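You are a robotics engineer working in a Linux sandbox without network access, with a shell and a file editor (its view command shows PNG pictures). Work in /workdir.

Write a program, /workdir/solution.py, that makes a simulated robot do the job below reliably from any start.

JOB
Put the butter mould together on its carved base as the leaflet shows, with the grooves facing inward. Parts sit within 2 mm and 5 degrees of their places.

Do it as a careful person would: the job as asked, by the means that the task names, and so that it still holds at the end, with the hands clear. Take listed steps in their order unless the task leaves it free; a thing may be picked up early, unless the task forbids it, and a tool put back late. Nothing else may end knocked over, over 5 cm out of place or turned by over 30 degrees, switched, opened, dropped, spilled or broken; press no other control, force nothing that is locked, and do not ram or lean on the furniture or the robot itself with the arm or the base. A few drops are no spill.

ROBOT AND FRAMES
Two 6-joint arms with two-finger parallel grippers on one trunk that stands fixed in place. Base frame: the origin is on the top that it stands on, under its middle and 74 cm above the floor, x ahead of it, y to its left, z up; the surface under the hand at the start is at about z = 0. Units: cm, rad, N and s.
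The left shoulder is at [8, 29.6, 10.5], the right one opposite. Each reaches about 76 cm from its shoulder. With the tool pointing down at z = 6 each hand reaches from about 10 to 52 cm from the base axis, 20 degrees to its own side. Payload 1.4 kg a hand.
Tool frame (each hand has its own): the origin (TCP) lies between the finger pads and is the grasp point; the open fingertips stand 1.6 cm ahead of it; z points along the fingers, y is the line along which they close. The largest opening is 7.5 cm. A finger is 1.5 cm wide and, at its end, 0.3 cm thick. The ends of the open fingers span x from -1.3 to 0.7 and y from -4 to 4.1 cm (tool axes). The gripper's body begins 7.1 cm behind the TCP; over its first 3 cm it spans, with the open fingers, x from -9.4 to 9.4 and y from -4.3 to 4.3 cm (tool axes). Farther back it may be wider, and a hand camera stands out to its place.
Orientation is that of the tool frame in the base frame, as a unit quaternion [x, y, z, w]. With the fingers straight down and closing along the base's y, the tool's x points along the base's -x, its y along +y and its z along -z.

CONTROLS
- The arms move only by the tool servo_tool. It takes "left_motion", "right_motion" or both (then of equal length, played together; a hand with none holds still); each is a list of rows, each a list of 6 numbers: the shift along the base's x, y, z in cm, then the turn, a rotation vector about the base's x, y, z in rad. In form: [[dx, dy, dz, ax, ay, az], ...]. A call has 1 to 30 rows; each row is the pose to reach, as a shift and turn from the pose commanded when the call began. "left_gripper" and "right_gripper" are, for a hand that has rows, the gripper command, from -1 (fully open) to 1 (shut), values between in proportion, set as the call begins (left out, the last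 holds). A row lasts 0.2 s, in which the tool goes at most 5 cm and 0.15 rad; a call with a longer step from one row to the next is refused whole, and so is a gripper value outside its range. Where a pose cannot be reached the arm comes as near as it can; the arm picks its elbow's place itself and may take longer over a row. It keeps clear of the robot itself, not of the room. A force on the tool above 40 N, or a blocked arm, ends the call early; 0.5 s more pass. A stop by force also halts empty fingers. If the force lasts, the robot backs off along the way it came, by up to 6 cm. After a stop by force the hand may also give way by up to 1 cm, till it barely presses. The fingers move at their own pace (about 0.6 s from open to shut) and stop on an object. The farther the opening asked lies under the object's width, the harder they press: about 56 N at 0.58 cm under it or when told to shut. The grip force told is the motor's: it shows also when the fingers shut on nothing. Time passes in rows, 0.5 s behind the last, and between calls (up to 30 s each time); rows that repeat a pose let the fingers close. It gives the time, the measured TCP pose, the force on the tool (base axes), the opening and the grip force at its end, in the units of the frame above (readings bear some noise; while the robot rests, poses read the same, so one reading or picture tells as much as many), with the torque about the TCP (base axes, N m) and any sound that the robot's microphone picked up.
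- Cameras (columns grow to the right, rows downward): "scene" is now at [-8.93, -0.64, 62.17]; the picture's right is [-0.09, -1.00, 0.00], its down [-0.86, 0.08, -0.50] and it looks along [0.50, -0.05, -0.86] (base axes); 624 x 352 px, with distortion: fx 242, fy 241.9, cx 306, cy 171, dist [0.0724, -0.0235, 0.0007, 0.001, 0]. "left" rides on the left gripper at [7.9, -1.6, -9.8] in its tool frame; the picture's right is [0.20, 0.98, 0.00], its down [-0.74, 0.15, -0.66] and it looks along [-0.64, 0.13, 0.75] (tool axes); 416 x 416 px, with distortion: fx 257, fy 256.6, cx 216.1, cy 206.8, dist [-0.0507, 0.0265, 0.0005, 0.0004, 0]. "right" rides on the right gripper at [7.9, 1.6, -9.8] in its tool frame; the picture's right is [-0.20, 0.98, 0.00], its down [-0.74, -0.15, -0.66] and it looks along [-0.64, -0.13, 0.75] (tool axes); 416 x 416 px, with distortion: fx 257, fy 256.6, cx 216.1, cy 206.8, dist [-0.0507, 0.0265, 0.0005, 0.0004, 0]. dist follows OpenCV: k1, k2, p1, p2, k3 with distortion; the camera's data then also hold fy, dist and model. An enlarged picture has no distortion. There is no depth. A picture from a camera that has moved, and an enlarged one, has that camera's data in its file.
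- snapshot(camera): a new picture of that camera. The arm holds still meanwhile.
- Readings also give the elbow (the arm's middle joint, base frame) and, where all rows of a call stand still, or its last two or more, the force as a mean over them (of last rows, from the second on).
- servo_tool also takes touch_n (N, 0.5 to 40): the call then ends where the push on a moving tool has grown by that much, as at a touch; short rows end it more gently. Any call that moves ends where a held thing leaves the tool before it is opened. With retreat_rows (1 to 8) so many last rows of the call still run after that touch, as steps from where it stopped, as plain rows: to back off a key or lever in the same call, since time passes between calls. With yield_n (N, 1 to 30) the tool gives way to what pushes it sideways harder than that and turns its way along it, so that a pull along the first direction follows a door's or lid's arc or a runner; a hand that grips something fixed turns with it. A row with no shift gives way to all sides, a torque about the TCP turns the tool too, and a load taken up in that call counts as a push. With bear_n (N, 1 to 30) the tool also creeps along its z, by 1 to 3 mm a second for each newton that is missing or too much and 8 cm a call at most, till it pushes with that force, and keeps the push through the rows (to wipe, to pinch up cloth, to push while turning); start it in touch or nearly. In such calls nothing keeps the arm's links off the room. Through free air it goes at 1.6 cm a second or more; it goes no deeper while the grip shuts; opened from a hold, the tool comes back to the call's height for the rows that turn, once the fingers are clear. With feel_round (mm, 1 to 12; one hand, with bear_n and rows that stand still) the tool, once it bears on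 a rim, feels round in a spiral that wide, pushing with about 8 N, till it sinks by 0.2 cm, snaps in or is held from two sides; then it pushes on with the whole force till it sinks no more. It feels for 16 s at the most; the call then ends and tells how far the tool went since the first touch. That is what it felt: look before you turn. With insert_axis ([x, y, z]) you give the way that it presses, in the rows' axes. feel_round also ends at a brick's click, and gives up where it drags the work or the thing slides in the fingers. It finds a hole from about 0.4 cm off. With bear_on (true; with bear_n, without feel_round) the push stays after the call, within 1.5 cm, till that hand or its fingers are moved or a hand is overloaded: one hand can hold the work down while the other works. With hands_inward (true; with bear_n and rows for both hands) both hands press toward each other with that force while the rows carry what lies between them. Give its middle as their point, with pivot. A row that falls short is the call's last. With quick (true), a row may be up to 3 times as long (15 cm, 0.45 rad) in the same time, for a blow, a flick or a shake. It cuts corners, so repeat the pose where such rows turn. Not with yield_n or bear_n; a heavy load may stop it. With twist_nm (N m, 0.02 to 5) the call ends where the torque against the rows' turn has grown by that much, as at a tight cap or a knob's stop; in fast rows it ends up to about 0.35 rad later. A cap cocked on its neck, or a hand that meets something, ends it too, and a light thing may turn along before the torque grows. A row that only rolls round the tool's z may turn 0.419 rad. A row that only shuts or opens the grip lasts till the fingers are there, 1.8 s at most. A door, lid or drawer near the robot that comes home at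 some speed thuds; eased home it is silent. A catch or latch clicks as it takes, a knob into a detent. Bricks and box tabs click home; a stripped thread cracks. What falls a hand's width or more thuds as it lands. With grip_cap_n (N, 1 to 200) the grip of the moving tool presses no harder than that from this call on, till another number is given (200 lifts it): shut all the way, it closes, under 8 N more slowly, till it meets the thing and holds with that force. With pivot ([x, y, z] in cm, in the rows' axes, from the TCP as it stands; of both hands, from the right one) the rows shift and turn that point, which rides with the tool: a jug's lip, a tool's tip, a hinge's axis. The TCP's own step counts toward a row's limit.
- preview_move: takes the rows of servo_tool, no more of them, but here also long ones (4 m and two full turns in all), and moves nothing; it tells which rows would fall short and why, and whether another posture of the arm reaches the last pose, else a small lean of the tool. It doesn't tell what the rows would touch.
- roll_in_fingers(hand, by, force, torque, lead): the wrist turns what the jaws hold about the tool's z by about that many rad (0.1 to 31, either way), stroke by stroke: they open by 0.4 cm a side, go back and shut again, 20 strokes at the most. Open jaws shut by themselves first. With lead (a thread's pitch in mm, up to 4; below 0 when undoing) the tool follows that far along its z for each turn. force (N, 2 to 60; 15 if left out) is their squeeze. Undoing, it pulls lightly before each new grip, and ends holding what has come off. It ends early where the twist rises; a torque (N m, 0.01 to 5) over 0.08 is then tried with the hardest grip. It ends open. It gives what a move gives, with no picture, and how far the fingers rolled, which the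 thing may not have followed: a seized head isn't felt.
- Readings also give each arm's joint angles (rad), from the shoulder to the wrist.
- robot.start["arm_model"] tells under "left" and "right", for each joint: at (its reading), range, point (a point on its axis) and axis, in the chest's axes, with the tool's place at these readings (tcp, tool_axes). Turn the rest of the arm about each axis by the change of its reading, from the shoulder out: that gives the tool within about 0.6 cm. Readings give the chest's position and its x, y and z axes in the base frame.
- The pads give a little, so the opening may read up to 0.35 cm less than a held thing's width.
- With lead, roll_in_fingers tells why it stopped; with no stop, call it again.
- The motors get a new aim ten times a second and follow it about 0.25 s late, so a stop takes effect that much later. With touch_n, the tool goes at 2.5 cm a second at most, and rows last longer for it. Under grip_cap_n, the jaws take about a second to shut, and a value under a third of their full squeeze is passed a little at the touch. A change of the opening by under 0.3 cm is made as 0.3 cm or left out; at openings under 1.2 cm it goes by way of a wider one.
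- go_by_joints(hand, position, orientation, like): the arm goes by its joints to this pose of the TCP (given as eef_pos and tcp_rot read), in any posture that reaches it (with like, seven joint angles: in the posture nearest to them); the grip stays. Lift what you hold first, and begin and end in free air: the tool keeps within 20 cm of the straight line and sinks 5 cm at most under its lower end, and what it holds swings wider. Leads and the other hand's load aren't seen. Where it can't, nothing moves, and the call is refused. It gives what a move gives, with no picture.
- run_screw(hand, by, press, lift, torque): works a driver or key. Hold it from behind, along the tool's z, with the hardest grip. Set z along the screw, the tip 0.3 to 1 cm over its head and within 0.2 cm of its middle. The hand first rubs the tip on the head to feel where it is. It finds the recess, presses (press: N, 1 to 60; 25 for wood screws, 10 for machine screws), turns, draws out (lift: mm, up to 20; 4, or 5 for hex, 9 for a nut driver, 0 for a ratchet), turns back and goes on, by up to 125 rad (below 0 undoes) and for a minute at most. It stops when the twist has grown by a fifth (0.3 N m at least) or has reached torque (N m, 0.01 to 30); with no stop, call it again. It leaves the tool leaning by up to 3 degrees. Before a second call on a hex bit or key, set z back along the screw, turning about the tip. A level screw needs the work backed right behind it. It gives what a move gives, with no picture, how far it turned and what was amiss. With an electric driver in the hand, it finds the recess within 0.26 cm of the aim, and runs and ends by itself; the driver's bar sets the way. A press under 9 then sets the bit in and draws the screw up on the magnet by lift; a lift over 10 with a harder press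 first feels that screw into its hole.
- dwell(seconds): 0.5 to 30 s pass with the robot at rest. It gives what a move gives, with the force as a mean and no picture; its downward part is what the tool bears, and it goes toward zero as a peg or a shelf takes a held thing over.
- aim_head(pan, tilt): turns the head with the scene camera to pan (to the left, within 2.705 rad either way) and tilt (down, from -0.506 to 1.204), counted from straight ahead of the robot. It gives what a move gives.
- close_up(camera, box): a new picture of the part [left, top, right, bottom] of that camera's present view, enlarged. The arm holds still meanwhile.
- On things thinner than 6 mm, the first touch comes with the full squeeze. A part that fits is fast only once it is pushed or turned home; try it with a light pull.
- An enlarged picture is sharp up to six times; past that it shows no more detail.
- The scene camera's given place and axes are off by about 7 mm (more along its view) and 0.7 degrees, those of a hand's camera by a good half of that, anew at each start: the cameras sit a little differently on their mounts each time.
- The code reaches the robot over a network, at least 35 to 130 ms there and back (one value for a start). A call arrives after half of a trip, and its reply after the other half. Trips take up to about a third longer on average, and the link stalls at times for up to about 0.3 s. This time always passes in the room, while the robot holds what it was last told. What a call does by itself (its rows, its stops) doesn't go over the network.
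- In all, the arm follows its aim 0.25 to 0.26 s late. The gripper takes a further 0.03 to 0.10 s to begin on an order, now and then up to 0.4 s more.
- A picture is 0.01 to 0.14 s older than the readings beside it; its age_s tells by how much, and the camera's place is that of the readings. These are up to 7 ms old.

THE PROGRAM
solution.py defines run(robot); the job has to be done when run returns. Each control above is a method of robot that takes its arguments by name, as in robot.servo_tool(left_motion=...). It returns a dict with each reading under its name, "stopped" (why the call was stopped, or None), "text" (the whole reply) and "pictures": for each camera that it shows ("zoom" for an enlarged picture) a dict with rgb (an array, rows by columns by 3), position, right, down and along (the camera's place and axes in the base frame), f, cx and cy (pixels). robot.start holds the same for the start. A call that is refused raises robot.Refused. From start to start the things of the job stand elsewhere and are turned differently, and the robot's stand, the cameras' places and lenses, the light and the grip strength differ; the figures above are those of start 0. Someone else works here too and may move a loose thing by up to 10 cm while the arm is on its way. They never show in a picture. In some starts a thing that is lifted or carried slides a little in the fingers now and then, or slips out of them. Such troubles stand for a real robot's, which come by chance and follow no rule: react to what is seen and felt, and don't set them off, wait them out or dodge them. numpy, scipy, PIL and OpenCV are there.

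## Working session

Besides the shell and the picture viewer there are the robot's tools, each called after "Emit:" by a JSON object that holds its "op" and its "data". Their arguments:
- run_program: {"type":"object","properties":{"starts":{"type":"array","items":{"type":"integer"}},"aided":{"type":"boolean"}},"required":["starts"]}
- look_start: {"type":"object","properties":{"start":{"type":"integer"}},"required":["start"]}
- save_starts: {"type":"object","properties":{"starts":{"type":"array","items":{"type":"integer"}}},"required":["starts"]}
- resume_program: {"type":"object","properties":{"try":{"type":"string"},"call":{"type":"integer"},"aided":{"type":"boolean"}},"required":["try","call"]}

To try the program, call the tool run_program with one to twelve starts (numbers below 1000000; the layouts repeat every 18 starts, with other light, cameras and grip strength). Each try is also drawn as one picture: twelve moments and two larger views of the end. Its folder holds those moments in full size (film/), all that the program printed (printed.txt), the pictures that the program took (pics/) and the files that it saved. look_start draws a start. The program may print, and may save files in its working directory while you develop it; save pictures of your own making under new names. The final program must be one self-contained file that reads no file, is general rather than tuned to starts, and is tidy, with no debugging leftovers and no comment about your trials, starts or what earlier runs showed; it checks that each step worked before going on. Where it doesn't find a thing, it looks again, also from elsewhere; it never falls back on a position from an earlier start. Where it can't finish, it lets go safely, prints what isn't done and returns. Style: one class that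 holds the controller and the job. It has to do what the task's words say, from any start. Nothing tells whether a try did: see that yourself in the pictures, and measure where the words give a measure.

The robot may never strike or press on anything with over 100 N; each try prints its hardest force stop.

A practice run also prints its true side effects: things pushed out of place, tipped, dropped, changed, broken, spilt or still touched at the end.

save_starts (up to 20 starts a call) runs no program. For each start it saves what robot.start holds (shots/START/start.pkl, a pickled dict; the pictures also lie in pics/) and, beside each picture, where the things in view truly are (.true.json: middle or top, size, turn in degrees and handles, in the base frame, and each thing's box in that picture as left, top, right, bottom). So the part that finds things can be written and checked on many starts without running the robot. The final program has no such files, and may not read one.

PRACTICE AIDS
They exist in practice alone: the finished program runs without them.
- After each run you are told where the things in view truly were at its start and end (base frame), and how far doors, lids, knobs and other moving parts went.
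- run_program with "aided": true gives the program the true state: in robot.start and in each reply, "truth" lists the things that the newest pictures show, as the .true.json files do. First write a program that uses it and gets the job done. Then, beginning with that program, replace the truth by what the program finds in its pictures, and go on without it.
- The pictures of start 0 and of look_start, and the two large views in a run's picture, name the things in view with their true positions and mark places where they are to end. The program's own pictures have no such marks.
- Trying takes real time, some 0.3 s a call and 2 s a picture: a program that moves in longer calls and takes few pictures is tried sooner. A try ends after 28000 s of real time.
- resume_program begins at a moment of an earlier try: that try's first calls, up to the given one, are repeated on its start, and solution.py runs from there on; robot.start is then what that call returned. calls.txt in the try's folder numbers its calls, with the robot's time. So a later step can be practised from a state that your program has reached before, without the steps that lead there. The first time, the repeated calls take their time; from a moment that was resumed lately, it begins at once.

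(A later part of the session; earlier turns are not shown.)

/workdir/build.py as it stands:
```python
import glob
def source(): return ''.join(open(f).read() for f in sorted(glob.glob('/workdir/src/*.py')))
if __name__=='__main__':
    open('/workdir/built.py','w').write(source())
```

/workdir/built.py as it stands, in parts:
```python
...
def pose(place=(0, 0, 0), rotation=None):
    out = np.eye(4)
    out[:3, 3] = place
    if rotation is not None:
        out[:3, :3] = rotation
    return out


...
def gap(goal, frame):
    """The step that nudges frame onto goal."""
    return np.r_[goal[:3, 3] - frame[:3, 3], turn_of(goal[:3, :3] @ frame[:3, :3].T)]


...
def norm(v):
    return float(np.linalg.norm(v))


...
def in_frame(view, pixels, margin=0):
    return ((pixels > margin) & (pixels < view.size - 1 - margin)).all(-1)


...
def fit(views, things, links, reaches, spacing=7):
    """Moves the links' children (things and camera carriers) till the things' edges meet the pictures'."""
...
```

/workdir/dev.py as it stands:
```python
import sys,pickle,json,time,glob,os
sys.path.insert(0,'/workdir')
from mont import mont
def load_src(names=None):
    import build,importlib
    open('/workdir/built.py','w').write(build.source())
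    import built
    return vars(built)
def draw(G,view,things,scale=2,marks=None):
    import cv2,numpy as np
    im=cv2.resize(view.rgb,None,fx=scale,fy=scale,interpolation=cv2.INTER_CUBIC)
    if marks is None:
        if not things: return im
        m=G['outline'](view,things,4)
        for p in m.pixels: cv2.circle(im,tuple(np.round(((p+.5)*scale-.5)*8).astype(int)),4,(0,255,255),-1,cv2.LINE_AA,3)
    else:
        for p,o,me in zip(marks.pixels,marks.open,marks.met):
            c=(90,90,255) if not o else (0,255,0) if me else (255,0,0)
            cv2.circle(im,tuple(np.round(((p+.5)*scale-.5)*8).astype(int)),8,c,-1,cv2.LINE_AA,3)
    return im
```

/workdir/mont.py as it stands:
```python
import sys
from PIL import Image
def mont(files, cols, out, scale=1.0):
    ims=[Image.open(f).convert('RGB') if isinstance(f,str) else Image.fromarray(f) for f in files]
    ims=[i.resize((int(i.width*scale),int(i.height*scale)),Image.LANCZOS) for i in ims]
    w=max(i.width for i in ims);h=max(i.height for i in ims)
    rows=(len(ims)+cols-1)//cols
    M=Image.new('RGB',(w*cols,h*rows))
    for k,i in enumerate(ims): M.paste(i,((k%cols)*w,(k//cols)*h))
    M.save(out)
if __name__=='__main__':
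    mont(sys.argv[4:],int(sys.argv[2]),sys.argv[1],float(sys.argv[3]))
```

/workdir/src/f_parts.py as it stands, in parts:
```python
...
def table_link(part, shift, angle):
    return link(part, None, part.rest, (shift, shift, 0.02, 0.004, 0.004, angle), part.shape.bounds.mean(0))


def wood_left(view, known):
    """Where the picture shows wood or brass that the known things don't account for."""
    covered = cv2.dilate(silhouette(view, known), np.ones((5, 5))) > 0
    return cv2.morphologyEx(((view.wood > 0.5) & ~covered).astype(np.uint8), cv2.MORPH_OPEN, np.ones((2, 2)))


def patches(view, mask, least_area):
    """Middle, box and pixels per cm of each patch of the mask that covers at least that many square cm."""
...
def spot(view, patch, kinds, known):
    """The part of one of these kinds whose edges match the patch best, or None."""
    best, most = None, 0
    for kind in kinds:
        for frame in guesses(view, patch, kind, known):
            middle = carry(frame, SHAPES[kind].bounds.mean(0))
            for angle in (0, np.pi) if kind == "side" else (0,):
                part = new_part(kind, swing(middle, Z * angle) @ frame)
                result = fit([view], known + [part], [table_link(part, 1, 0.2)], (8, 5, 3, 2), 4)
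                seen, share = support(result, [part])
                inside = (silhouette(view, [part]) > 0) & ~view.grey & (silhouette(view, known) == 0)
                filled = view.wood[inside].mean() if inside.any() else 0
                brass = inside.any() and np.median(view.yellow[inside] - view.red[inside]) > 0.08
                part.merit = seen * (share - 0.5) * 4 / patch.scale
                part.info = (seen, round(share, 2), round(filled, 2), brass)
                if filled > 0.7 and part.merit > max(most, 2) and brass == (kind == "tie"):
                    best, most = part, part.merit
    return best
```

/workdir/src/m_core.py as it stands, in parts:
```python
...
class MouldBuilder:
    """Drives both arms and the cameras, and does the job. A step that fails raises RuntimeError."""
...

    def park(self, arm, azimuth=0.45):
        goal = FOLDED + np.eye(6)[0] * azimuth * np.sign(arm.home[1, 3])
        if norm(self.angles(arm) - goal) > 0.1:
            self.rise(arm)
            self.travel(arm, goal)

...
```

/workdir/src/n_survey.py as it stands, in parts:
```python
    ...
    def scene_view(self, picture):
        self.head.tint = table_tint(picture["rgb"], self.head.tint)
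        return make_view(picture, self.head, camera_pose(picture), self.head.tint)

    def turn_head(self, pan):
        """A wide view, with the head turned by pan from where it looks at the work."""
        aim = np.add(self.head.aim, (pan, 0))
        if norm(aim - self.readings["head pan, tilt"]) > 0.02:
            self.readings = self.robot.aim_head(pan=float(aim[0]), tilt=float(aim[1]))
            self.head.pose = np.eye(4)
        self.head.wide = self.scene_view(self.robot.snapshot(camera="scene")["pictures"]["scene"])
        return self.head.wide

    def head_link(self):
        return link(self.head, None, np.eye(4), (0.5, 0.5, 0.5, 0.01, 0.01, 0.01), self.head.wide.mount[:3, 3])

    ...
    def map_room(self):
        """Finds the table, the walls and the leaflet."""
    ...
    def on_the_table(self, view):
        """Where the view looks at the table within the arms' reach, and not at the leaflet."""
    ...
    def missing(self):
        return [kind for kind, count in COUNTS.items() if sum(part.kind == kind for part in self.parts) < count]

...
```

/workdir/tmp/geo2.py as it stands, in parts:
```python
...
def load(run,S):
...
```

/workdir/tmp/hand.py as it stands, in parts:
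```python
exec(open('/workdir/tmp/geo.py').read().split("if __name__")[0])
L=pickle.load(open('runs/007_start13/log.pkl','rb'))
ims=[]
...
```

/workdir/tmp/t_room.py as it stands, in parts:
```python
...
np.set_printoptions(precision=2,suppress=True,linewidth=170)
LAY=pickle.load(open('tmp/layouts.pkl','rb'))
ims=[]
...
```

Emit:
{"op": "run_program", "data": {"starts": [9,7,3], "aided": true}}

```text
start 9: the program ran to its end; ended at 14 s after 15 calls; force stops 0; side effects: none; picture: runs/008_start9/film.png
truly, at the start (base frame, cm): carved mould base middle [36.8, -3.8, 1.1], turned 146.0 degrees; grooved mould side middle [10.4, 2.0, 3.1], turned -51.0 degrees; mould end board middle [32.3, -30.7, 2.7], turned -30.0 degrees; brass tie middle [56.2, -33.2, 1.3], turned 77.0 degrees; grooved mould side middle [13.3, 5.8, 3.1], turned -45.0 degrees; mould end board middle [40.6, -33.6, 2.7], turned -5.0 degrees; brass tie middle [24.0, -10.2, 1.3], turned -172.0 degrees; butter plunger middle [21.6, 11.3, 4.2], turned -127.0 degrees; butter mould leaflet middle [49.9, 14.5, 13.3], turned -46.0 degrees; coarse salt crock middle [14.1, 52.3, 6.0], turned -30.0 degrees
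truly, at the end (base frame, cm): carved mould base middle [36.8, -3.8, 1.1], turned 146.0 degrees; grooved mould side middle [10.4, 2.0, 3.1], turned -51.0 degrees; mould end board middle [32.3, -30.7, 2.7], turned -30.0 degrees; brass tie middle [56.2, -33.2, 1.3], turned 77.0 degrees; grooved mould side middle [13.3, 5.8, 3.1], turned -45.0 degrees; mould end board middle [40.6, -33.6, 2.7], turned -5.0 degrees; brass tie middle [24.0, -10.2, 1.3], turned -172.0 degrees; butter plunger middle [21.6, 11.3, 4.2], turned -127.0 degrees; coarse salt crock middle [14.1, 52.3, 6.0], turned -30.0 degrees; butter mould leaflet middle [49.9, 14.5, 13.3], turned -46.0 degrees
5 4 12.8

start 7: the program ran to its end; ended at 14 s after 16 calls; force stops 0; side effects: none; picture: runs/008_start7/film.png
truly, at the start (base frame, cm): carved mould base middle [44.6, 20.7, 1.1], turned -28.0 degrees; grooved mould side middle [51.3, 50.1, 3.1], turned -113.0 degrees; mould end board middle [18.7, 23.8, 2.7], turned -144.0 degrees; brass tie middle [37.3, 3.5, 1.3], turned -164.0 degrees; grooved mould side middle [63.1, 32.1, 3.1], turned -161.0 degrees; mould end board middle [25.8, 2.9, 2.7], turned -113.0 degrees; brass tie middle [31.2, 10.2, 1.3], turned -33.0 degrees; butter plunger middle [30.3, 37.6, 4.2], turned 122.0 degrees; glazed butter bowl middle [23.5, -36.3, 3.6], turned 135.0 degrees; butter mould leaflet middle [60.0, 0.9, 13.3], turned -137.0 degrees
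truly, at the end (base frame, cm): carved mould base middle [44.6, 20.7, 1.1], turned -28.0 degrees; grooved mould side middle [51.3, 50.1, 3.1], turned -113.0 degrees; mould end board middle [18.7, 23.8, 2.7], turned -144.0 degrees; brass tie middle [37.3, 3.5, 1.3], turned -164.0 degrees; grooved mould side middle [63.1, 32.1, 3.1], turned -161.0 degrees; mould end board middle [25.8, 2.9, 2.7], turned -113.0 degrees; brass tie middle [31.2, 10.2, 1.3], turned -33.0 degrees; butter plunger middle [30.3, 37.6, 4.2], turned 122.0 degrees; glazed butter bowl middle [23.5, -36.3, 3.6], turned 135.0 degrees
6 2 13.5

start 3: the program ran to its end; ended at 14 s after 14 calls; force stops 0; side effects: none; picture: runs/008_start3/film.png
truly, at the start (base frame, cm): carved mould base middle [36.5, -16.7, 1.1], turned -141.0 degrees; grooved mould side middle [17.8, -9.7, 3.1], turned -30.0 degrees; mould end board middle [46.2, -36.6, 2.7], turned -75.0 degrees; brass tie middle [74.4, -30.3, 1.3], turned -99.0 degrees; grooved mould side middle [24.0, 1.0, 3.1], turned -26.0 degrees; mould end board middle [56.3, -30.2, 2.7], turned -45.0 degrees; brass tie middle [64.4, -35.8, 1.3], turned -140.0 degrees; butter plunger middle [28.3, 12.6, 4.2], turned 46.0 degrees; coarse salt crock middle [21.2, 45.3, 6.0], turned -30.0 degrees; butter mould leaflet middle [57.4, 1.1, 13.3], turned -51.0 degrees
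truly, at the end (base frame, cm): carved mould base middle [36.5, -16.7, 1.1], turned -141.0 degrees; grooved mould side middle [17.8, -9.7, 3.1], turned -30.0 degrees; mould end board middle [46.2, -36.6, 2.7], turned -75.0 degrees; brass tie middle [74.4, -30.3, 1.3], turned -99.0 degrees; grooved mould side middle [24.0, 1.0, 3.1], turned -26.0 degrees; mould end board middle [56.3, -30.2, 2.7], turned -45.0 degrees; brass tie middle [64.4, -35.8, 1.3], turned -140.0 degrees; butter plunger middle [28.3, 12.6, 4.2], turned 46.0 degrees; coarse salt crock middle [21.2, 45.3, 6.0], turned -30.0 degrees
4 3 13.8
```

```bash
cd /workdir; ls runs/008_start9/pics; python3 mont.py tmp/a.png 3 1 runs/008_start9/pics/*_{scene,zoom}.png runs/008_start7/pics/*_zoom.png
```

```text
000_left.json
000_left.png
000_right.json
000_right.png
000_scene.json
000_scene.png
007_scene.json
007_scene.png
009_scene.json
009_scene.png
011_scene.json
011_scene.png
012_zoom.json
012_zoom.png
013_zoom.json
013_zoom.png
014_zoom.json
014_zoom.png
015_zoom.json
015_zoom.png
016_zoom.json
016_zoom.png
```

View /workdir/tmp/a.png

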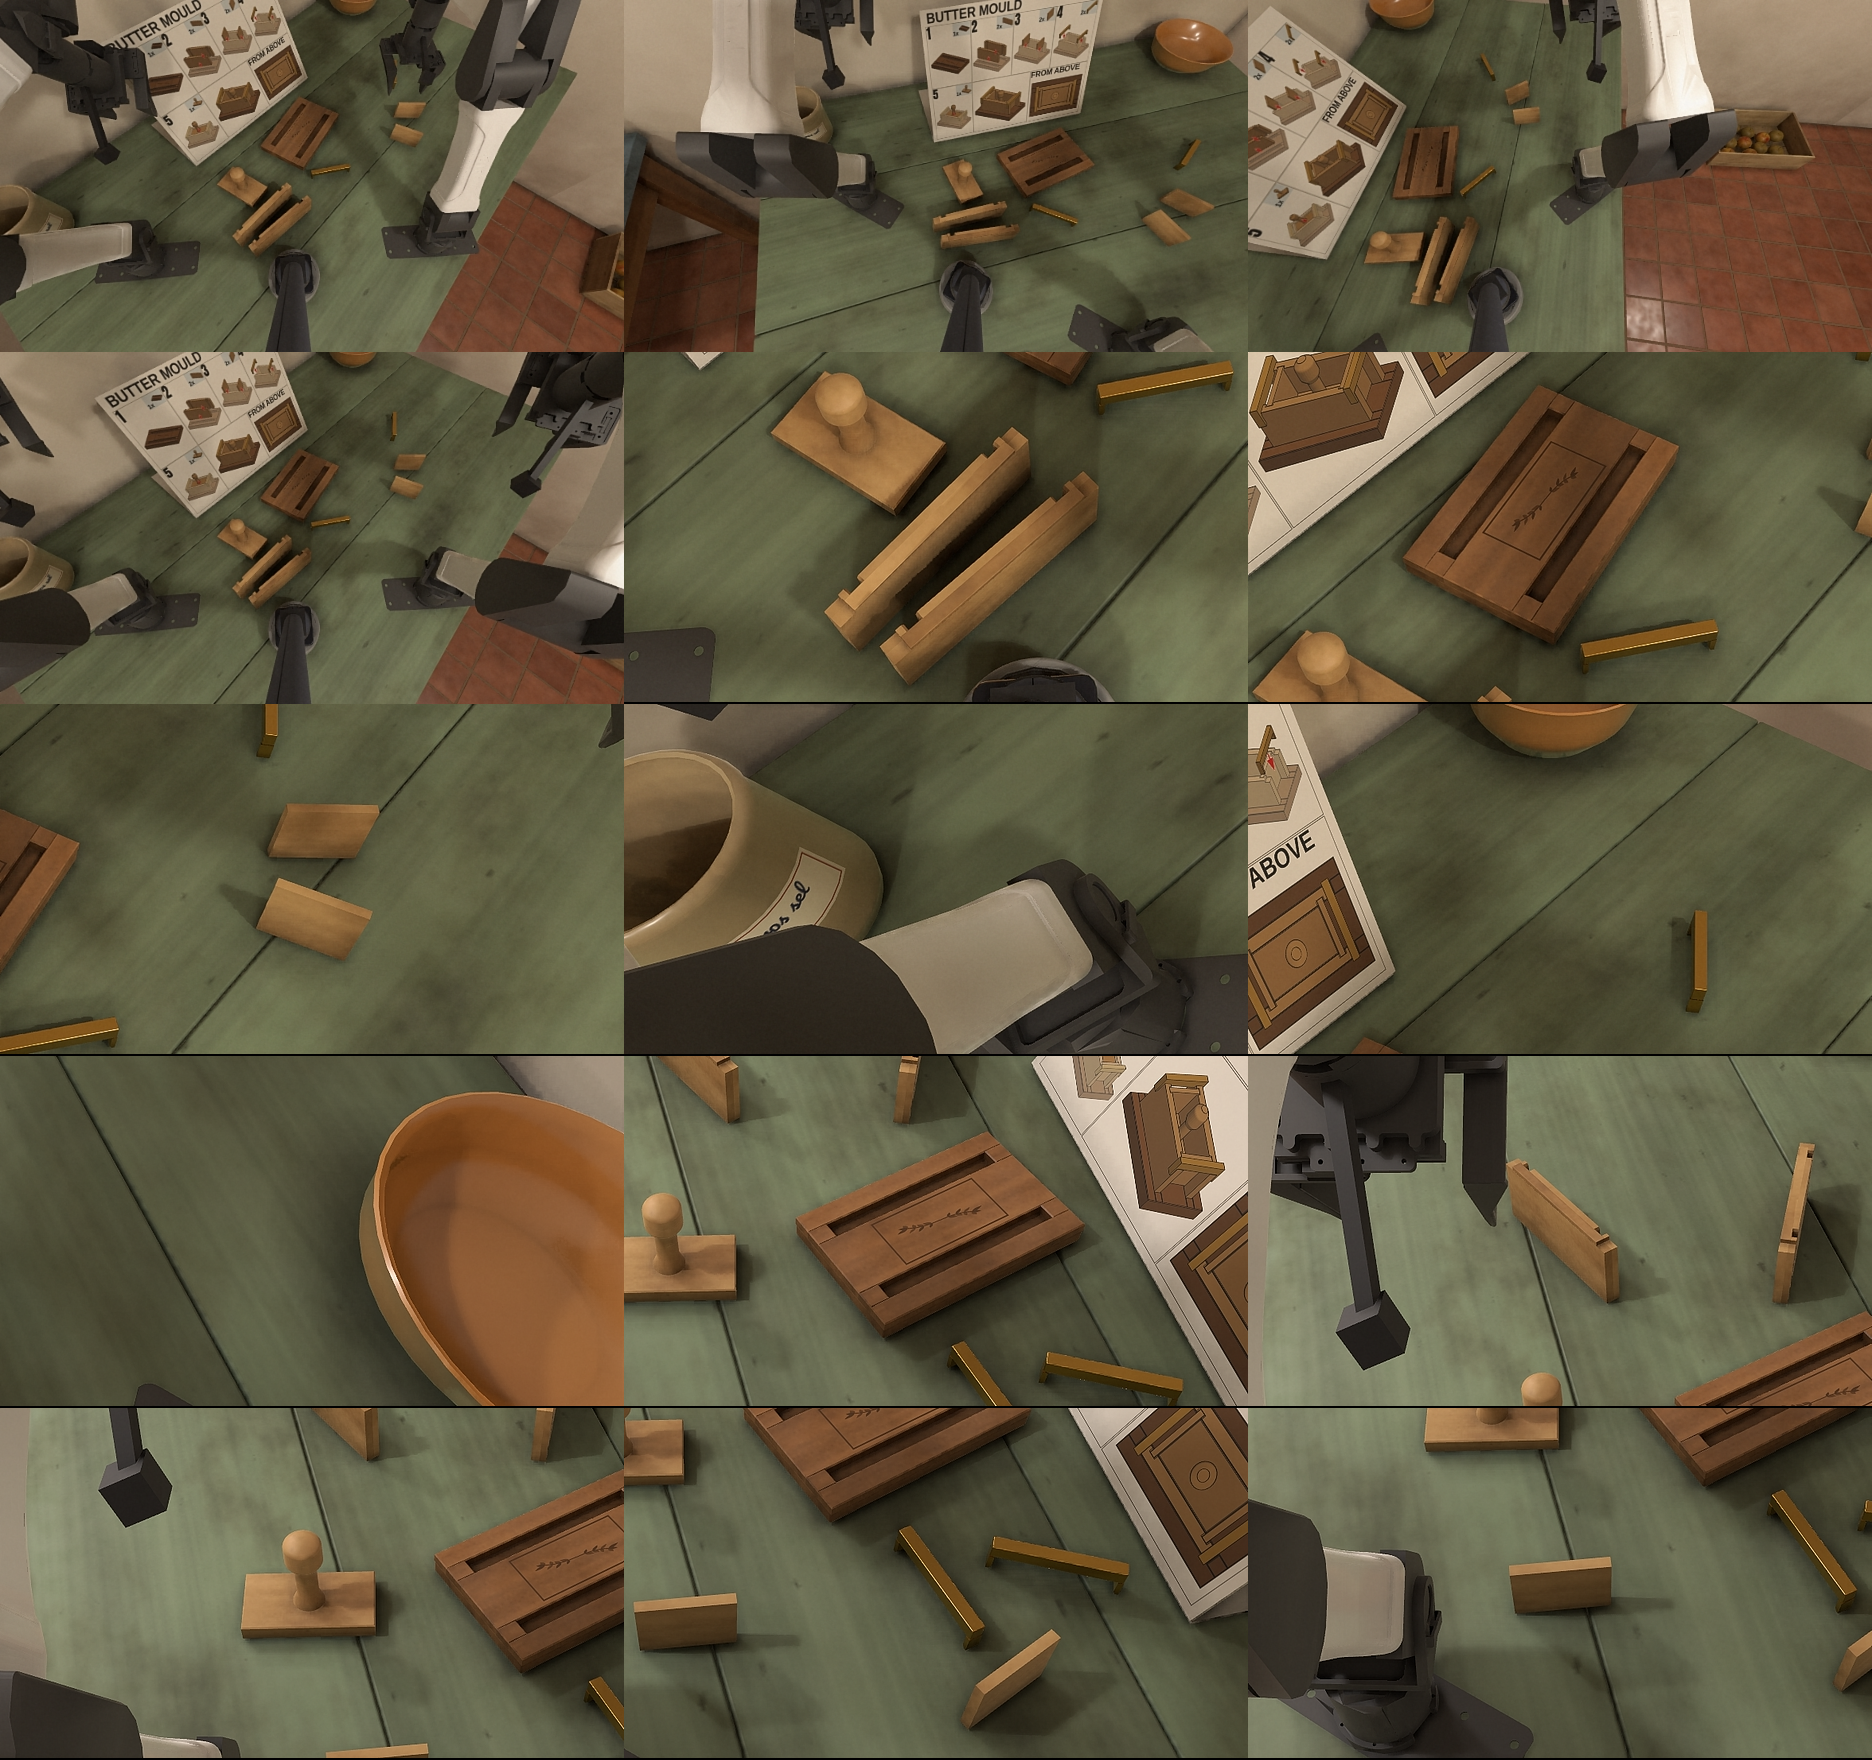

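```bash
cd /workdir && sed -i 's/azimuth=0.45/azimuth=0.6/' src/m_core.py && python3 build.py
```

```text
(no output)
```

Emit:
{"op": "run_program", "data": {"starts": [0,1,2,4,6,11,12,16], "aided": true}}

```text
start 0: the program ran to its end; ended at 15 s after 18 calls; force stops 0; side effects: none; picture: runs/009_start0/film.png
truly, at the start (base frame, cm): carved mould base middle [33.6, -8.9, 1.1], turned -9.0 degrees; grooved mould side middle [12.6, -14.0, 3.1], turned -41.0 degrees; mould end board middle [23.5, -25.0, 2.7], turned -60.0 degrees; brass tie middle [50.4, -23.1, 1.3], turned 14.0 degrees; grooved mould side middle [12.3, 7.9, 3.1], turned -15.0 degrees; mould end board middle [27.3, -29.7, 2.7], turned -10.0 degrees; brass tie middle [63.9, -19.1, 1.3], turned 180.0 degrees; butter plunger middle [25.7, 12.9, 4.2], turned -161.0 degrees; butter mould leaflet middle [55.2, 11.3, 13.3], turned -43.0 degrees; coarse salt crock middle [14.1, 52.3, 6.0], turned -30.0 degrees
truly, at the end (base frame, cm): carved mould base middle [33.6, -8.9, 1.1], turned -9.0 degrees; grooved mould side middle [12.6, -14.0, 3.1], turned -41.0 degrees; mould end board middle [23.5, -25.0, 2.7], turned -60.0 degrees; brass tie middle [50.4, -23.1, 1.3], turned 14.0 degrees; grooved mould side middle [12.3, 7.9, 3.1], turned -15.0 degrees; mould end board middle [27.3, -29.7, 2.7], turned -10.0 degrees; brass tie middle [63.9, -19.1, 1.3], turned 180.0 degrees; butter plunger middle [25.7, 12.9, 4.2], turned -161.0 degrees; coarse salt crock middle [14.1, 52.3, 6.0], turned -30.0 degrees
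8 3 13.8

start 1: the program ran to its end; ended at 14 s after 15 calls; force stops 0; side effects: none; picture: runs/009_start1/film.png
truly, at the start (base frame, cm): carved mould base middle [30.2, 32.6, 1.1], turned -49.0 degrees; grooved mould side middle [53.7, 39.7, 3.1], turned -130.0 degrees; mould end board middle [26.6, 12.2, 2.7], turned -170.0 degrees; brass tie middle [31.6, 1.7, 1.3], turned -13.0 degrees; grooved mould side middle [58.8, 35.3, 3.1], turned -148.0 degrees; mould end board middle [25.1, -3.6, 2.7], turned -137.0 degrees; brass tie middle [44.7, 9.4, 1.3], turned 162.0 degrees; butter plunger middle [61.2, 24.0, 4.2], turned -140.0 degrees; glazed butter bowl middle [23.5, -43.3, 3.6], turned 135.0 degrees; butter mould leaflet middle [63.4, -0.9, 13.3], turned -136.0 degrees
truly, at the end (base frame, cm): carved mould base middle [30.2, 32.6, 1.1], turned -49.0 degrees; grooved mould side middle [53.7, 39.7, 3.1], turned -130.0 degrees; mould end board middle [26.6, 12.2, 2.7], turned -170.0 degrees; brass tie middle [31.6, 1.7, 1.3], turned -13.0 degrees; grooved mould side middle [58.8, 35.3, 3.1], turned -148.0 degrees; mould end board middle [25.1, -3.6, 2.7], turned -137.0 degrees; brass tie middle [44.7, 9.4, 1.3], turned 162.0 degrees; butter plunger middle [61.2, 24.0, 4.2], turned -140.0 degrees; glazed butter bowl middle [23.5, -43.3, 3.6], turned 135.0 degrees
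5 2 13.6

start 2: the program ran to its end; ended at 16 s after 16 calls; force stops 0; side effects: none; picture: runs/009_start2/film.png
truly, at the start (base frame, cm): carved mould base middle [34.4, -16.7, 1.1], turned 44.0 degrees; grooved mould side middle [8.8, -10.9, 3.1], turned -6.0 degrees; mould end board middle [37.2, -31.5, 2.7], turned -31.0 degrees; brass tie middle [48.8, -28.9, 1.3], turned 62.0 degrees; grooved mould side middle [17.7, -6.7, 3.1], turned -36.0 degrees; mould end board middle [42.3, -41.9, 2.7], turned -52.0 degrees; brass tie middle [57.0, -41.2, 1.3], turned 164.0 degrees; butter plunger middle [20.7, 15.5, 4.2], turned 58.0 degrees; butter mould leaflet middle [59.2, -4.2, 13.3], turned -46.0 degrees; coarse salt crock middle [14.1, 45.3, 6.0], turned -30.0 degrees
truly, at the end (base frame, cm): carved mould base middle [34.4, -16.7, 1.1], turned 44.0 degrees; grooved mould side middle [8.8, -10.9, 3.1], turned -6.0 degrees; mould end board middle [37.2, -31.5, 2.7], turned -31.0 degrees; brass tie middle [48.8, -28.9, 1.3], turned 62.0 degrees; grooved mould side middle [17.7, -6.7, 3.1], turned -36.0 degrees; mould end board middle [42.3, -41.9, 2.7], turned -52.0 degrees; brass tie middle [57.0, -41.2, 1.3], turned 164.0 degrees; butter plunger middle [20.7, 15.5, 4.2], turned 58.0 degrees; coarse salt crock middle [14.1, 45.3, 6.0], turned -30.0 degrees
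6 4 14.7

start 4: the program ran to its end; ended at 15 s after 15 calls; force stops 0; side effects: none; picture: runs/009_start4/film.png
truly, at the start (base frame, cm): carved mould base middle [30.3, -27.0, 1.1], turned 49.0 degrees; grooved mould side middle [15.1, -4.8, 3.1], turned -61.0 degrees; mould end board middle [43.8, -31.7, 2.7], turned -50.0 degrees; brass tie middle [40.7, -13.2, 1.3], turned 177.0 degrees; grooved mould side middle [20.9, 2.8, 3.1], turned -31.0 degrees; mould end board middle [50.1, -40.1, 2.7], turned -37.0 degrees; brass tie middle [65.6, -28.2, 1.3], turned -84.0 degrees; butter plunger middle [42.3, -0.3, 4.2], turned 149.0 degrees; coarse salt crock middle [21.2, 45.3, 6.0], turned -30.0 degrees; butter mould leaflet middle [53.7, 13.2, 13.3], turned -45.0 degrees
truly, at the end (base frame, cm): carved mould base middle [30.3, -27.0, 1.1], turned 49.0 degrees; grooved mould side middle [15.1, -4.8, 3.1], turned -61.0 degrees; mould end board middle [43.8, -31.7, 2.7], turned -50.0 degrees; brass tie middle [40.7, -13.2, 1.3], turned 177.0 degrees; grooved mould side middle [20.9, 2.8, 3.1], turned -31.0 degrees; mould end board middle [50.1, -40.1, 2.7], turned -37.0 degrees; brass tie middle [65.6, -28.2, 1.3], turned -84.0 degrees; butter plunger middle [42.3, -0.3, 4.2], turned 149.0 degrees; coarse salt crock middle [21.2, 45.3, 6.0], turned -30.0 degrees
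5 3 13.7

start 6: the program ran to its end; ended at 14 s after 19 calls; force stops 0; side effects: none; picture: runs/009_start6/film.png
truly, at the start (base frame, cm): carved mould base middle [25.4, -9.6, 1.1], turned -140.0 degrees; grooved mould side middle [3.7, -14.1, 3.1], turned -36.0 degrees; mould end board middle [35.4, -31.5, 2.7], turned -53.0 degrees; brass tie middle [46.8, -22.2, 1.3], turned 16.0 degrees; grooved mould side middle [10.7, 4.5, 3.1], turned -73.0 degrees; mould end board middle [35.3, -38.9, 2.7], turned -22.0 degrees; brass tie middle [16.2, -24.6, 1.3], turned 110.0 degrees; butter plunger middle [21.6, 23.5, 4.2], turned -43.0 degrees; coarse salt crock middle [10.6, 48.8, 6.0], turned -30.0 degrees; butter mould leaflet middle [51.6, 8.1, 13.3], turned -44.0 degrees
truly, at the end (base frame, cm): carved mould base middle [25.4, -9.6, 1.1], turned -140.0 degrees; grooved mould side middle [3.7, -14.1, 3.1], turned -36.0 degrees; mould end board middle [35.4, -31.5, 2.7], turned -53.0 degrees; brass tie middle [46.8, -22.2, 1.3], turned 16.0 degrees; grooved mould side middle [10.7, 4.5, 3.1], turned -73.0 degrees; mould end board middle [35.3, -38.9, 2.7], turned -22.0 degrees; brass tie middle [16.2, -24.6, 1.3], turned 110.0 degrees; butter plunger middle [21.6, 23.5, 4.2], turned -43.0 degrees; coarse salt crock middle [10.6, 48.8, 6.0], turned -30.0 degrees
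9 3 13.2

start 11: the program ran to its end; ended at 15 s after 16 calls; force stops 0; side effects: none; picture: runs/009_start11/film.png
truly, at the start (base frame, cm): carved mould base middle [39.1, -14.5, 1.1], turned -78.0 degrees; grooved mould side middle [14.1, -4.1, 3.1], turned -37.0 degrees; mould end board middle [44.6, -30.6, 2.7], turned -71.0 degrees; brass tie middle [44.3, -40.3, 1.3], turned -125.0 degrees; grooved mould side middle [20.3, -2.5, 3.1], turned -50.0 degrees; mould end board middle [56.0, -30.3, 2.7], turned -7.0 degrees; brass tie middle [65.7, -36.7, 1.3], turned -114.0 degrees; butter plunger middle [29.5, 3.7, 4.2], turned 135.0 degrees; coarse salt crock middle [21.2, 45.3, 6.0], turned -30.0 degrees; butter mould leaflet middle [62.6, -1.8, 13.3], turned -51.0 degrees
truly, at the end (base frame, cm): carved mould base middle [39.1, -14.5, 1.1], turned -78.0 degrees; grooved mould side middle [14.1, -4.1, 3.1], turned -37.0 degrees; mould end board middle [44.6, -30.6, 2.7], turned -71.0 degrees; brass tie middle [44.3, -40.3, 1.3], turned -125.0 degrees; grooved mould side middle [20.3, -2.5, 3.1], turned -50.0 degrees; mould end board middle [56.0, -30.3, 2.7], turned -7.0 degrees; brass tie middle [65.7, -36.7, 1.3], turned -114.0 degrees; butter plunger middle [29.5, 3.7, 4.2], turned 135.0 degrees; coarse salt crock middle [21.2, 45.3, 6.0], turned -30.0 degrees
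6 4 14.5

start 12: the program ran to its end; ended at 14 s after 16 calls; force stops 0; side effects: none; picture: runs/009_start12/film.png
truly, at the start (base frame, cm): carved mould base middle [43.6, 18.6, 1.1], turned 121.0 degrees; grooved mould side middle [43.6, 40.6, 3.1], turned -118.0 degrees; mould end board middle [35.3, 6.5, 2.7], turned -172.0 degrees; brass tie middle [34.8, -4.4, 1.3], turned 69.0 degrees; grooved mould side middle [59.8, 33.7, 3.1], turned -136.0 degrees; mould end board middle [28.7, 11.5, 2.7], turned -132.0 degrees; brass tie middle [19.4, 14.9, 1.3], turned -33.0 degrees; butter plunger middle [64.1, 24.8, 4.2], turned -177.0 degrees; glazed butter bowl middle [23.5, -43.3, 3.6], turned 135.0 degrees; butter mould leaflet middle [61.5, -3.4, 13.3], turned -136.0 degrees
truly, at the end (base frame, cm): carved mould base middle [43.6, 18.6, 1.1], turned 121.0 degrees; grooved mould side middle [43.6, 40.6, 3.1], turned -118.0 degrees; mould end board middle [35.3, 6.5, 2.7], turned -172.0 degrees; brass tie middle [34.8, -4.4, 1.3], turned 69.0 degrees; grooved mould side middle [59.8, 33.7, 3.1], turned -136.0 degrees; mould end board middle [28.7, 11.5, 2.7], turned -132.0 degrees; brass tie middle [19.4, 14.9, 1.3], turned -33.0 degrees; butter plunger middle [64.1, 24.8, 4.2], turned -177.0 degrees; glazed butter bowl middle [23.5, -43.3, 3.6], turned 135.0 degrees
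6 2 13.3

start 16: the program ran to its end; ended at 15 s after 17 calls; force stops 0; side effects: none; picture: runs/009_start16/film.png
truly, at the start (base frame, cm): carved mould base middle [41.6, 10.4, 1.1], turned -88.0 degrees; grooved mould side middle [42.8, 45.0, 3.1], turned -134.0 degrees; mould end board middle [19.6, 10.4, 2.7], turned -155.0 degrees; brass tie middle [24.1, 27.5, 1.3], turned -93.0 degrees; grooved mould side middle [56.9, 35.2, 3.1], turned -123.0 degrees; mould end board middle [29.6, -0.6, 2.7], turned -145.0 degrees; brass tie middle [12.9, -0.7, 1.3], turned 158.0 degrees; butter plunger middle [59.7, 21.2, 4.2], turned 157.0 degrees; glazed butter bowl middle [23.5, -43.3, 3.6], turned 135.0 degrees; butter mould leaflet middle [60.2, -5.8, 13.3], turned -135.0 degrees
truly, at the end (base frame, cm): carved mould base middle [41.6, 10.4, 1.1], turned -88.0 degrees; grooved mould side middle [42.8, 45.0, 3.1], turned -134.0 degrees; mould end board middle [19.6, 10.4, 2.7], turned -155.0 degrees; brass tie middle [24.1, 27.5, 1.3], turned -93.0 degrees; grooved mould side middle [56.9, 35.2, 3.1], turned -123.0 degrees; mould end board middle [29.6, -0.6, 2.7], turned -145.0 degrees; brass tie middle [12.9, -0.7, 1.3], turned 158.0 degrees; butter plunger middle [59.7, 21.2, 4.2], turned 157.0 degrees; glazed butter bowl middle [23.5, -43.3, 3.6], turned 135.0 degrees
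7 2 13.7
```

```bash
cd /workdir && cat >> src/n_survey.py <<'E'

    def identify(self, views):
        """Adds the parts that the views show and that aren't known yet."""
        found = []
        for view in views:
            region, tried = self.on_the_table(view), []
            for _ in range(8):
                fresh = [patch for patch in patches(view, wood_left(view, self.parts + found) & region, 5)
                         if in_frame(view, patch.box.reshape(2, 2), 1).all()
                         and not any(norm(patch.box - box) < 8 for box in tried)]
                if not fresh:
                    break
                tried.append(fresh[0].box)
                part = spot(view, fresh[0], self.missing(), self.parts + found)
                found += [part] if part else []
        for part in sorted(found, key=lambda part: -part.share):
            if part.kind in self.missing():
                self.parts.append(part)
E
python3 - <<'E'
s=open('/workdir/src/f_parts.py').read()
s=s.replace("part.merit = seen","part.share = share\n                part.merit = seen")
open('/workdir/src/f_parts.py','w').write(s)
E
cat >> dev.py <<'E'
class Replay:
    def __init__(s,log): s.log=log; s.i=1; s.start=log[0][2]; s.Refused=KeyError
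    def __getattr__(s,n):
        def f(**kw):
            e=s.log[s.i]; assert e[0]==n,(s.i,e[0],n); s.i+=1; return e[2]
        return f
def truth_of(layout,G):
    import numpy as np
    return [G['new_part'](o['name'].split()[-1],G['flat_pose'](*o['centre'][:2],0,np.radians(o['yaw']))) for o in layout if o['name'].split()[-1] in G['SHAPES']]
def compare(G,parts,truth):
    import numpy as np
    out=[]
    for p in parts:
        t=min((t for t in truth if t.kind==p.kind),key=lambda t:np.linalg.norm(t.pose[:3,3]-p.pose[:3,3]))
        g=min((G['gap'](p.pose,t.pose@G['flat_pose'](0,0,0,a)) for a in((0,) if p.kind=='side' else(0,np.pi))),key=lambda g:np.linalg.norm(g[3:]))
        out.append(np.r_[g[:3],np.degrees(g[3:])])
    return np.array(out)
E
cat > tmp/t_det.py <<'E'
import sys; sys.path.insert(0,'/workdir')
from dev import *
G=load_src(); globals().update(G)
np.set_printoptions(precision=2,suppress=True,linewidth=170)
LAY=pickle.load(open('tmp/layouts.pkl','rb'))
for d in sorted(glob.glob('runs/00[89]_start*')):
    s=int(d.split('start')[1])
    if sys.argv[1:] and str(s) not in sys.argv[1:]: continue
    log=pickle.load(open(d+'/log.pkl','rb')); r=Replay(log); b=MouldBuilder(r)
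    r.i=[e[0] for e in log].index('aim_head'); b.readings=log[r.i-1][2]
    b.map_room()
    views=[b.scene_view(e[2]['pictures']['zoom']) for e in log[r.i:]]
    t=time.time(); b.identify(views); t=time.time()-t
    for p in b.parts: p.rest=p.pose
    res=fit(views,b.parts,[b.head_link()]+[table_link(p,1,.1) for p in b.parts],(3,2,2),4)
    C=compare(G,b.parts,truth_of(LAY[s],G))
    print(s,'t',round(t,1),'missing',b.missing(),'mean',C.mean(0)[[0,1,5]],'spread',np.abs(C-C.mean(0)).max(0)[[0,1,5]],'head',gap(b.head.pose@b.head.wide.mount,b.head.wide.mount))
    print('   ',' '.join(f"{p.kind}:{p.info[0]},{p.info[1]:.2f},{p.info[2]:.2f}"+(' BAD'+str(c) if abs(c[3:]).max()>5 else '') for p,c in zip(b.parts,C)))
    if sys.argv[1:]: mont([draw(G,m.view,b.parts,1,m) for m in res.found],3,'tmp/a.png')
E
time python3 tmp/t_det.py
```

```text
3 t 6.6 missing ['board', 'tie'] mean [-1.53  0.98  0.35] spread [0.07 0.07 0.35] head [-0.46 -0.04  0.56  0.   -0.01 -0.  ]
    side:152,0.93,0.95 board:80,0.90,0.92 side:145,0.83,0.93 BAD[  -1.56    0.92    6.2   -89.39 -156.09    0.08] base:416,0.78,0.94 plunger:75,0.68,0.92
7 t 7.7 missing ['base', 'board'] mean [ 1.48 -0.56 -0.37] spread [0.88 0.31 0.69] head [-0.52 -0.32  1.59  0.    0.   -0.  ]
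    side:152,0.88,0.90 tie:126,0.88,0.89 tie:123,0.87,0.90 BAD[  0.6   -0.78   0.55 -24.31  86.62  -0.59] board:100,0.77,0.89 side:154,0.76,0.89 plunger:136,0.66,0.87
9 t 8.4 missing ['board'] mean [-0.2   1.19 -0.09] spread [0.17 0.11 0.49] head [-0.04  0.07 -0.02 -0.   -0.    0.  ]
    board:113,1.00,0.93 tie:121,0.92,0.90 plunger:144,0.88,0.96 base:586,0.78,0.97 side:230,0.77,0.94 BAD[  -0.23    1.2     6.2  -139.92 -113.06    0.34] side:240,0.76,0.97 tie:77,0.75,0.81
0 t 7.9 missing [] mean [-1.52 -0.63 -0.04] spread [0.16 0.2  0.71] head [ 0.14 -0.25 -0.31  0.01 -0.   -0.  ]
    plunger:95,1.00,0.96 side:191,0.97,0.92 BAD[ -1.68  -0.47   6.2   46.24 173.78  -0.75] side:142,0.97,0.93 BAD[  -1.61   -0.6     6.2  -118.01 -135.89    0.36] tie:85,0.96,0.91 board:86,0.94,0.94 board:93,0.91,0.93 tie:93,0.90,0.93 base:395,0.89,0.98
1 t 7.0 missing [] mean [-0.67 -0.17  0.46] spread [0.25 0.23 0.69] head [-0.35 -0.03 -0.09 -0.   -0.01  0.  ]
    plunger:94,1.00,0.92 board:98,1.00,0.94 tie:140,0.98,0.96 side:135,0.95,0.94 board:115,0.95,0.97 tie:115,0.90,0.91 side:124,0.89,0.94 base:560,0.88,0.97
11 t 9.4 missing [] mean [-0.45  0.5   0.14] spread [0.13 0.09 0.51] head [-0.03  0.01 -0.13 -0.   -0.   -0.  ]
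    tie:85,1.00,0.92 board:86,0.99,0.95 plunger:126,0.96,0.94 side:189,0.93,0.97 tie:70,0.89,0.92 board:77,0.84,0.96 base:539,0.83,0.96 side:194,0.81,0.95
12 t 9.4 missing [] mean [-0.21 -0.24 -0.4 ] spread [0.2  0.19 0.56] head [-0.25  0.02  0.83 -0.    0.    0.  ]
    board:89,0.96,0.95 side:131,0.95,0.93 side:113,0.95,0.92 board:96,0.91,0.97 base:481,0.81,0.96 tie:113,0.72,0.80 plunger:65,0.71,0.93 tie:69,0.61,0.87
16 t 9.2 missing [] mean [-0.02 -0.1   0.3 ] spread [0.25 0.22 0.55] head [-0.36 -0.31  0.65  0.01  0.   -0.  ]
    board:104,0.99,0.96 board:95,0.99,0.91 tie:142,0.99,0.89 plunger:102,0.97,0.91 side:145,0.93,0.92 tie:104,0.86,0.81 base:557,0.82,0.96 side:139,0.82,0.87
2 t 10.8 missing [] mean [0.87 0.35 0.93] spread [0.66 0.37 1.59] head [ 0.71 -0.11 -0.82 -0.    0.01  0.  ]
    board:61,1.00,0.95 tie:63,1.00,0.96 tie:71,0.99,0.92 side:178,0.92,0.91 BAD[  0.53  -0.02   6.2   16.51 179.05   0.01] base:415,0.91,0.98 side:148,0.90,0.93 BAD[  0.46   0.17   6.2  104.16 146.33  -0.65] board:65,0.85,0.93 plunger:126,0.70,0.96
4 t 9.7 missing [] mean [ 0.22 -0.01  0.36] spread [0.12 0.16 0.76] head [ 0.02  0.17  0.48 -0.    0.    0.  ]
    plunger:104,1.00,0.94 board:74,1.00,0.90 board:65,0.98,0.93 tie:93,0.98,0.88 side:192,0.96,0.96 side:190,0.95,0.96 base:457,0.87,0.96 tie:57,0.75,0.83
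6 t 13.6 missing [] mean [ 0.18 -0.28 -0.14] spread [0.2  0.25 0.34] head [ 0.07  0.14 -0.87 -0.01 -0.    0.  ]
    board:73,1.00,0.96 plunger:134,0.99,0.96 side:172,0.95,0.94 BAD[ -0.02  -0.08   6.2  105.58 145.72   0.16] tie:85,0.95,0.93 board:79,0.95,0.95 tie:105,0.92,0.91 base:543,0.88,0.99 side:186,0.81,0.90
real	1m48.154s
user	1m47.085s
sys	0m0.454s
```

```bash
cd /workdir && cat > tmp/t_det2.py <<'E'
exec(open('tmp/t_det.py').read().split("    t=time.time(); b.identify")[0]+'''
    import built
    orig=built.spot
    def sp(view,patch,kinds,known):
        p=orig(view,patch,kinds,known); print([v is view for v in views].index(True),patch.place,patch.box,p and (p.kind,p.info,round(p.merit,1),p.pose[2,2].round(1))); return p
    built.spot=sp
    b.identify(views)
    ims=[]
    for v in views[:5]:
        ims+=[draw(G,v,b.parts,1),np.dstack([v.wood*255,b.on_the_table(v)*80,v.grey*255]).astype('u1')]
    mont(ims,2,'tmp/a.png',.8)
''')
E
python3 tmp/t_det2.py 3;cp tmp/a.png tmp/b.png; python3 tmp/t_det2.py 7; python3 mont.py tmp/a.png 2 1 tmp/b.png tmp/a.png
```

```text
0 [ 29.71 -14.12   2.  ] [210  16 416 336] ('base', (416, np.float64(0.78), np.float32(0.94), np.False_), np.float64(50.0), np.float64(1.0))
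0 [22.19  2.07  2.  ] [153 142 214 318] ('side', (152, np.float64(0.93), np.float32(0.95), np.False_), np.float64(25.7), np.float64(1.0))
0 [15.98 -8.65  2.  ] [287 156 332 336] ('side', (145, np.float64(0.83), np.float32(0.93), np.False_), np.float64(18.6), np.float64(-1.0))
0 [25.53 12.91  2.  ] [  3 195 129 287] ('plunger', (75, np.float64(0.68), np.float32(0.92), np.False_), np.float64(5.2), np.float64(1.0))
3 [ 70.15 -28.67   2.  ] [236  77 263 149] None
3 [ 56.3  -30.47   2.  ] [276 118 355 235] ('board', (80, np.float64(0.9), np.float32(0.92), np.False_), np.float64(12.8), np.float64(1.0))
0 [ 27.13 -32.38   2.  ] [362  37 529 344] None
1 [44.66 19.64  2.  ] [173  77 462 282] ('tie', (123, np.float64(0.87), np.float32(0.9), np.True_), np.float64(14.4), np.float64(0.0))
2 [64.62 31.23  2.  ] [526  89 567 248] ('side', (152, np.float64(0.88), np.float32(0.9), np.False_), np.float64(21.4), np.float64(1.0))
2 [53.39 48.97  2.  ] [259 105 372 247] ('side', (154, np.float64(0.76), np.float32(0.89), np.False_), np.float64(14.7), np.float64(1.0))
3 [31.5  36.31  2.  ] [243 124 378 231] ('plunger', (136, np.float64(0.66), np.float32(0.87), np.False_), np.float64(6.9), np.float64(1.0))
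4 [32.35  9.57  2.  ] [271 118 362 242] None
4 [20.68 23.45  2.  ] [ 12 187 114 243] ('board', (100, np.float64(0.77), np.float32(0.89), np.False_), np.float64(7.4), np.float64(1.0))
4 [27.63  2.78  2.  ] [338 224 437 321] ('tie', (126, np.float64(0.88), np.float32(0.89), np.True_), np.float64(12.7), np.float64(1.0))
```

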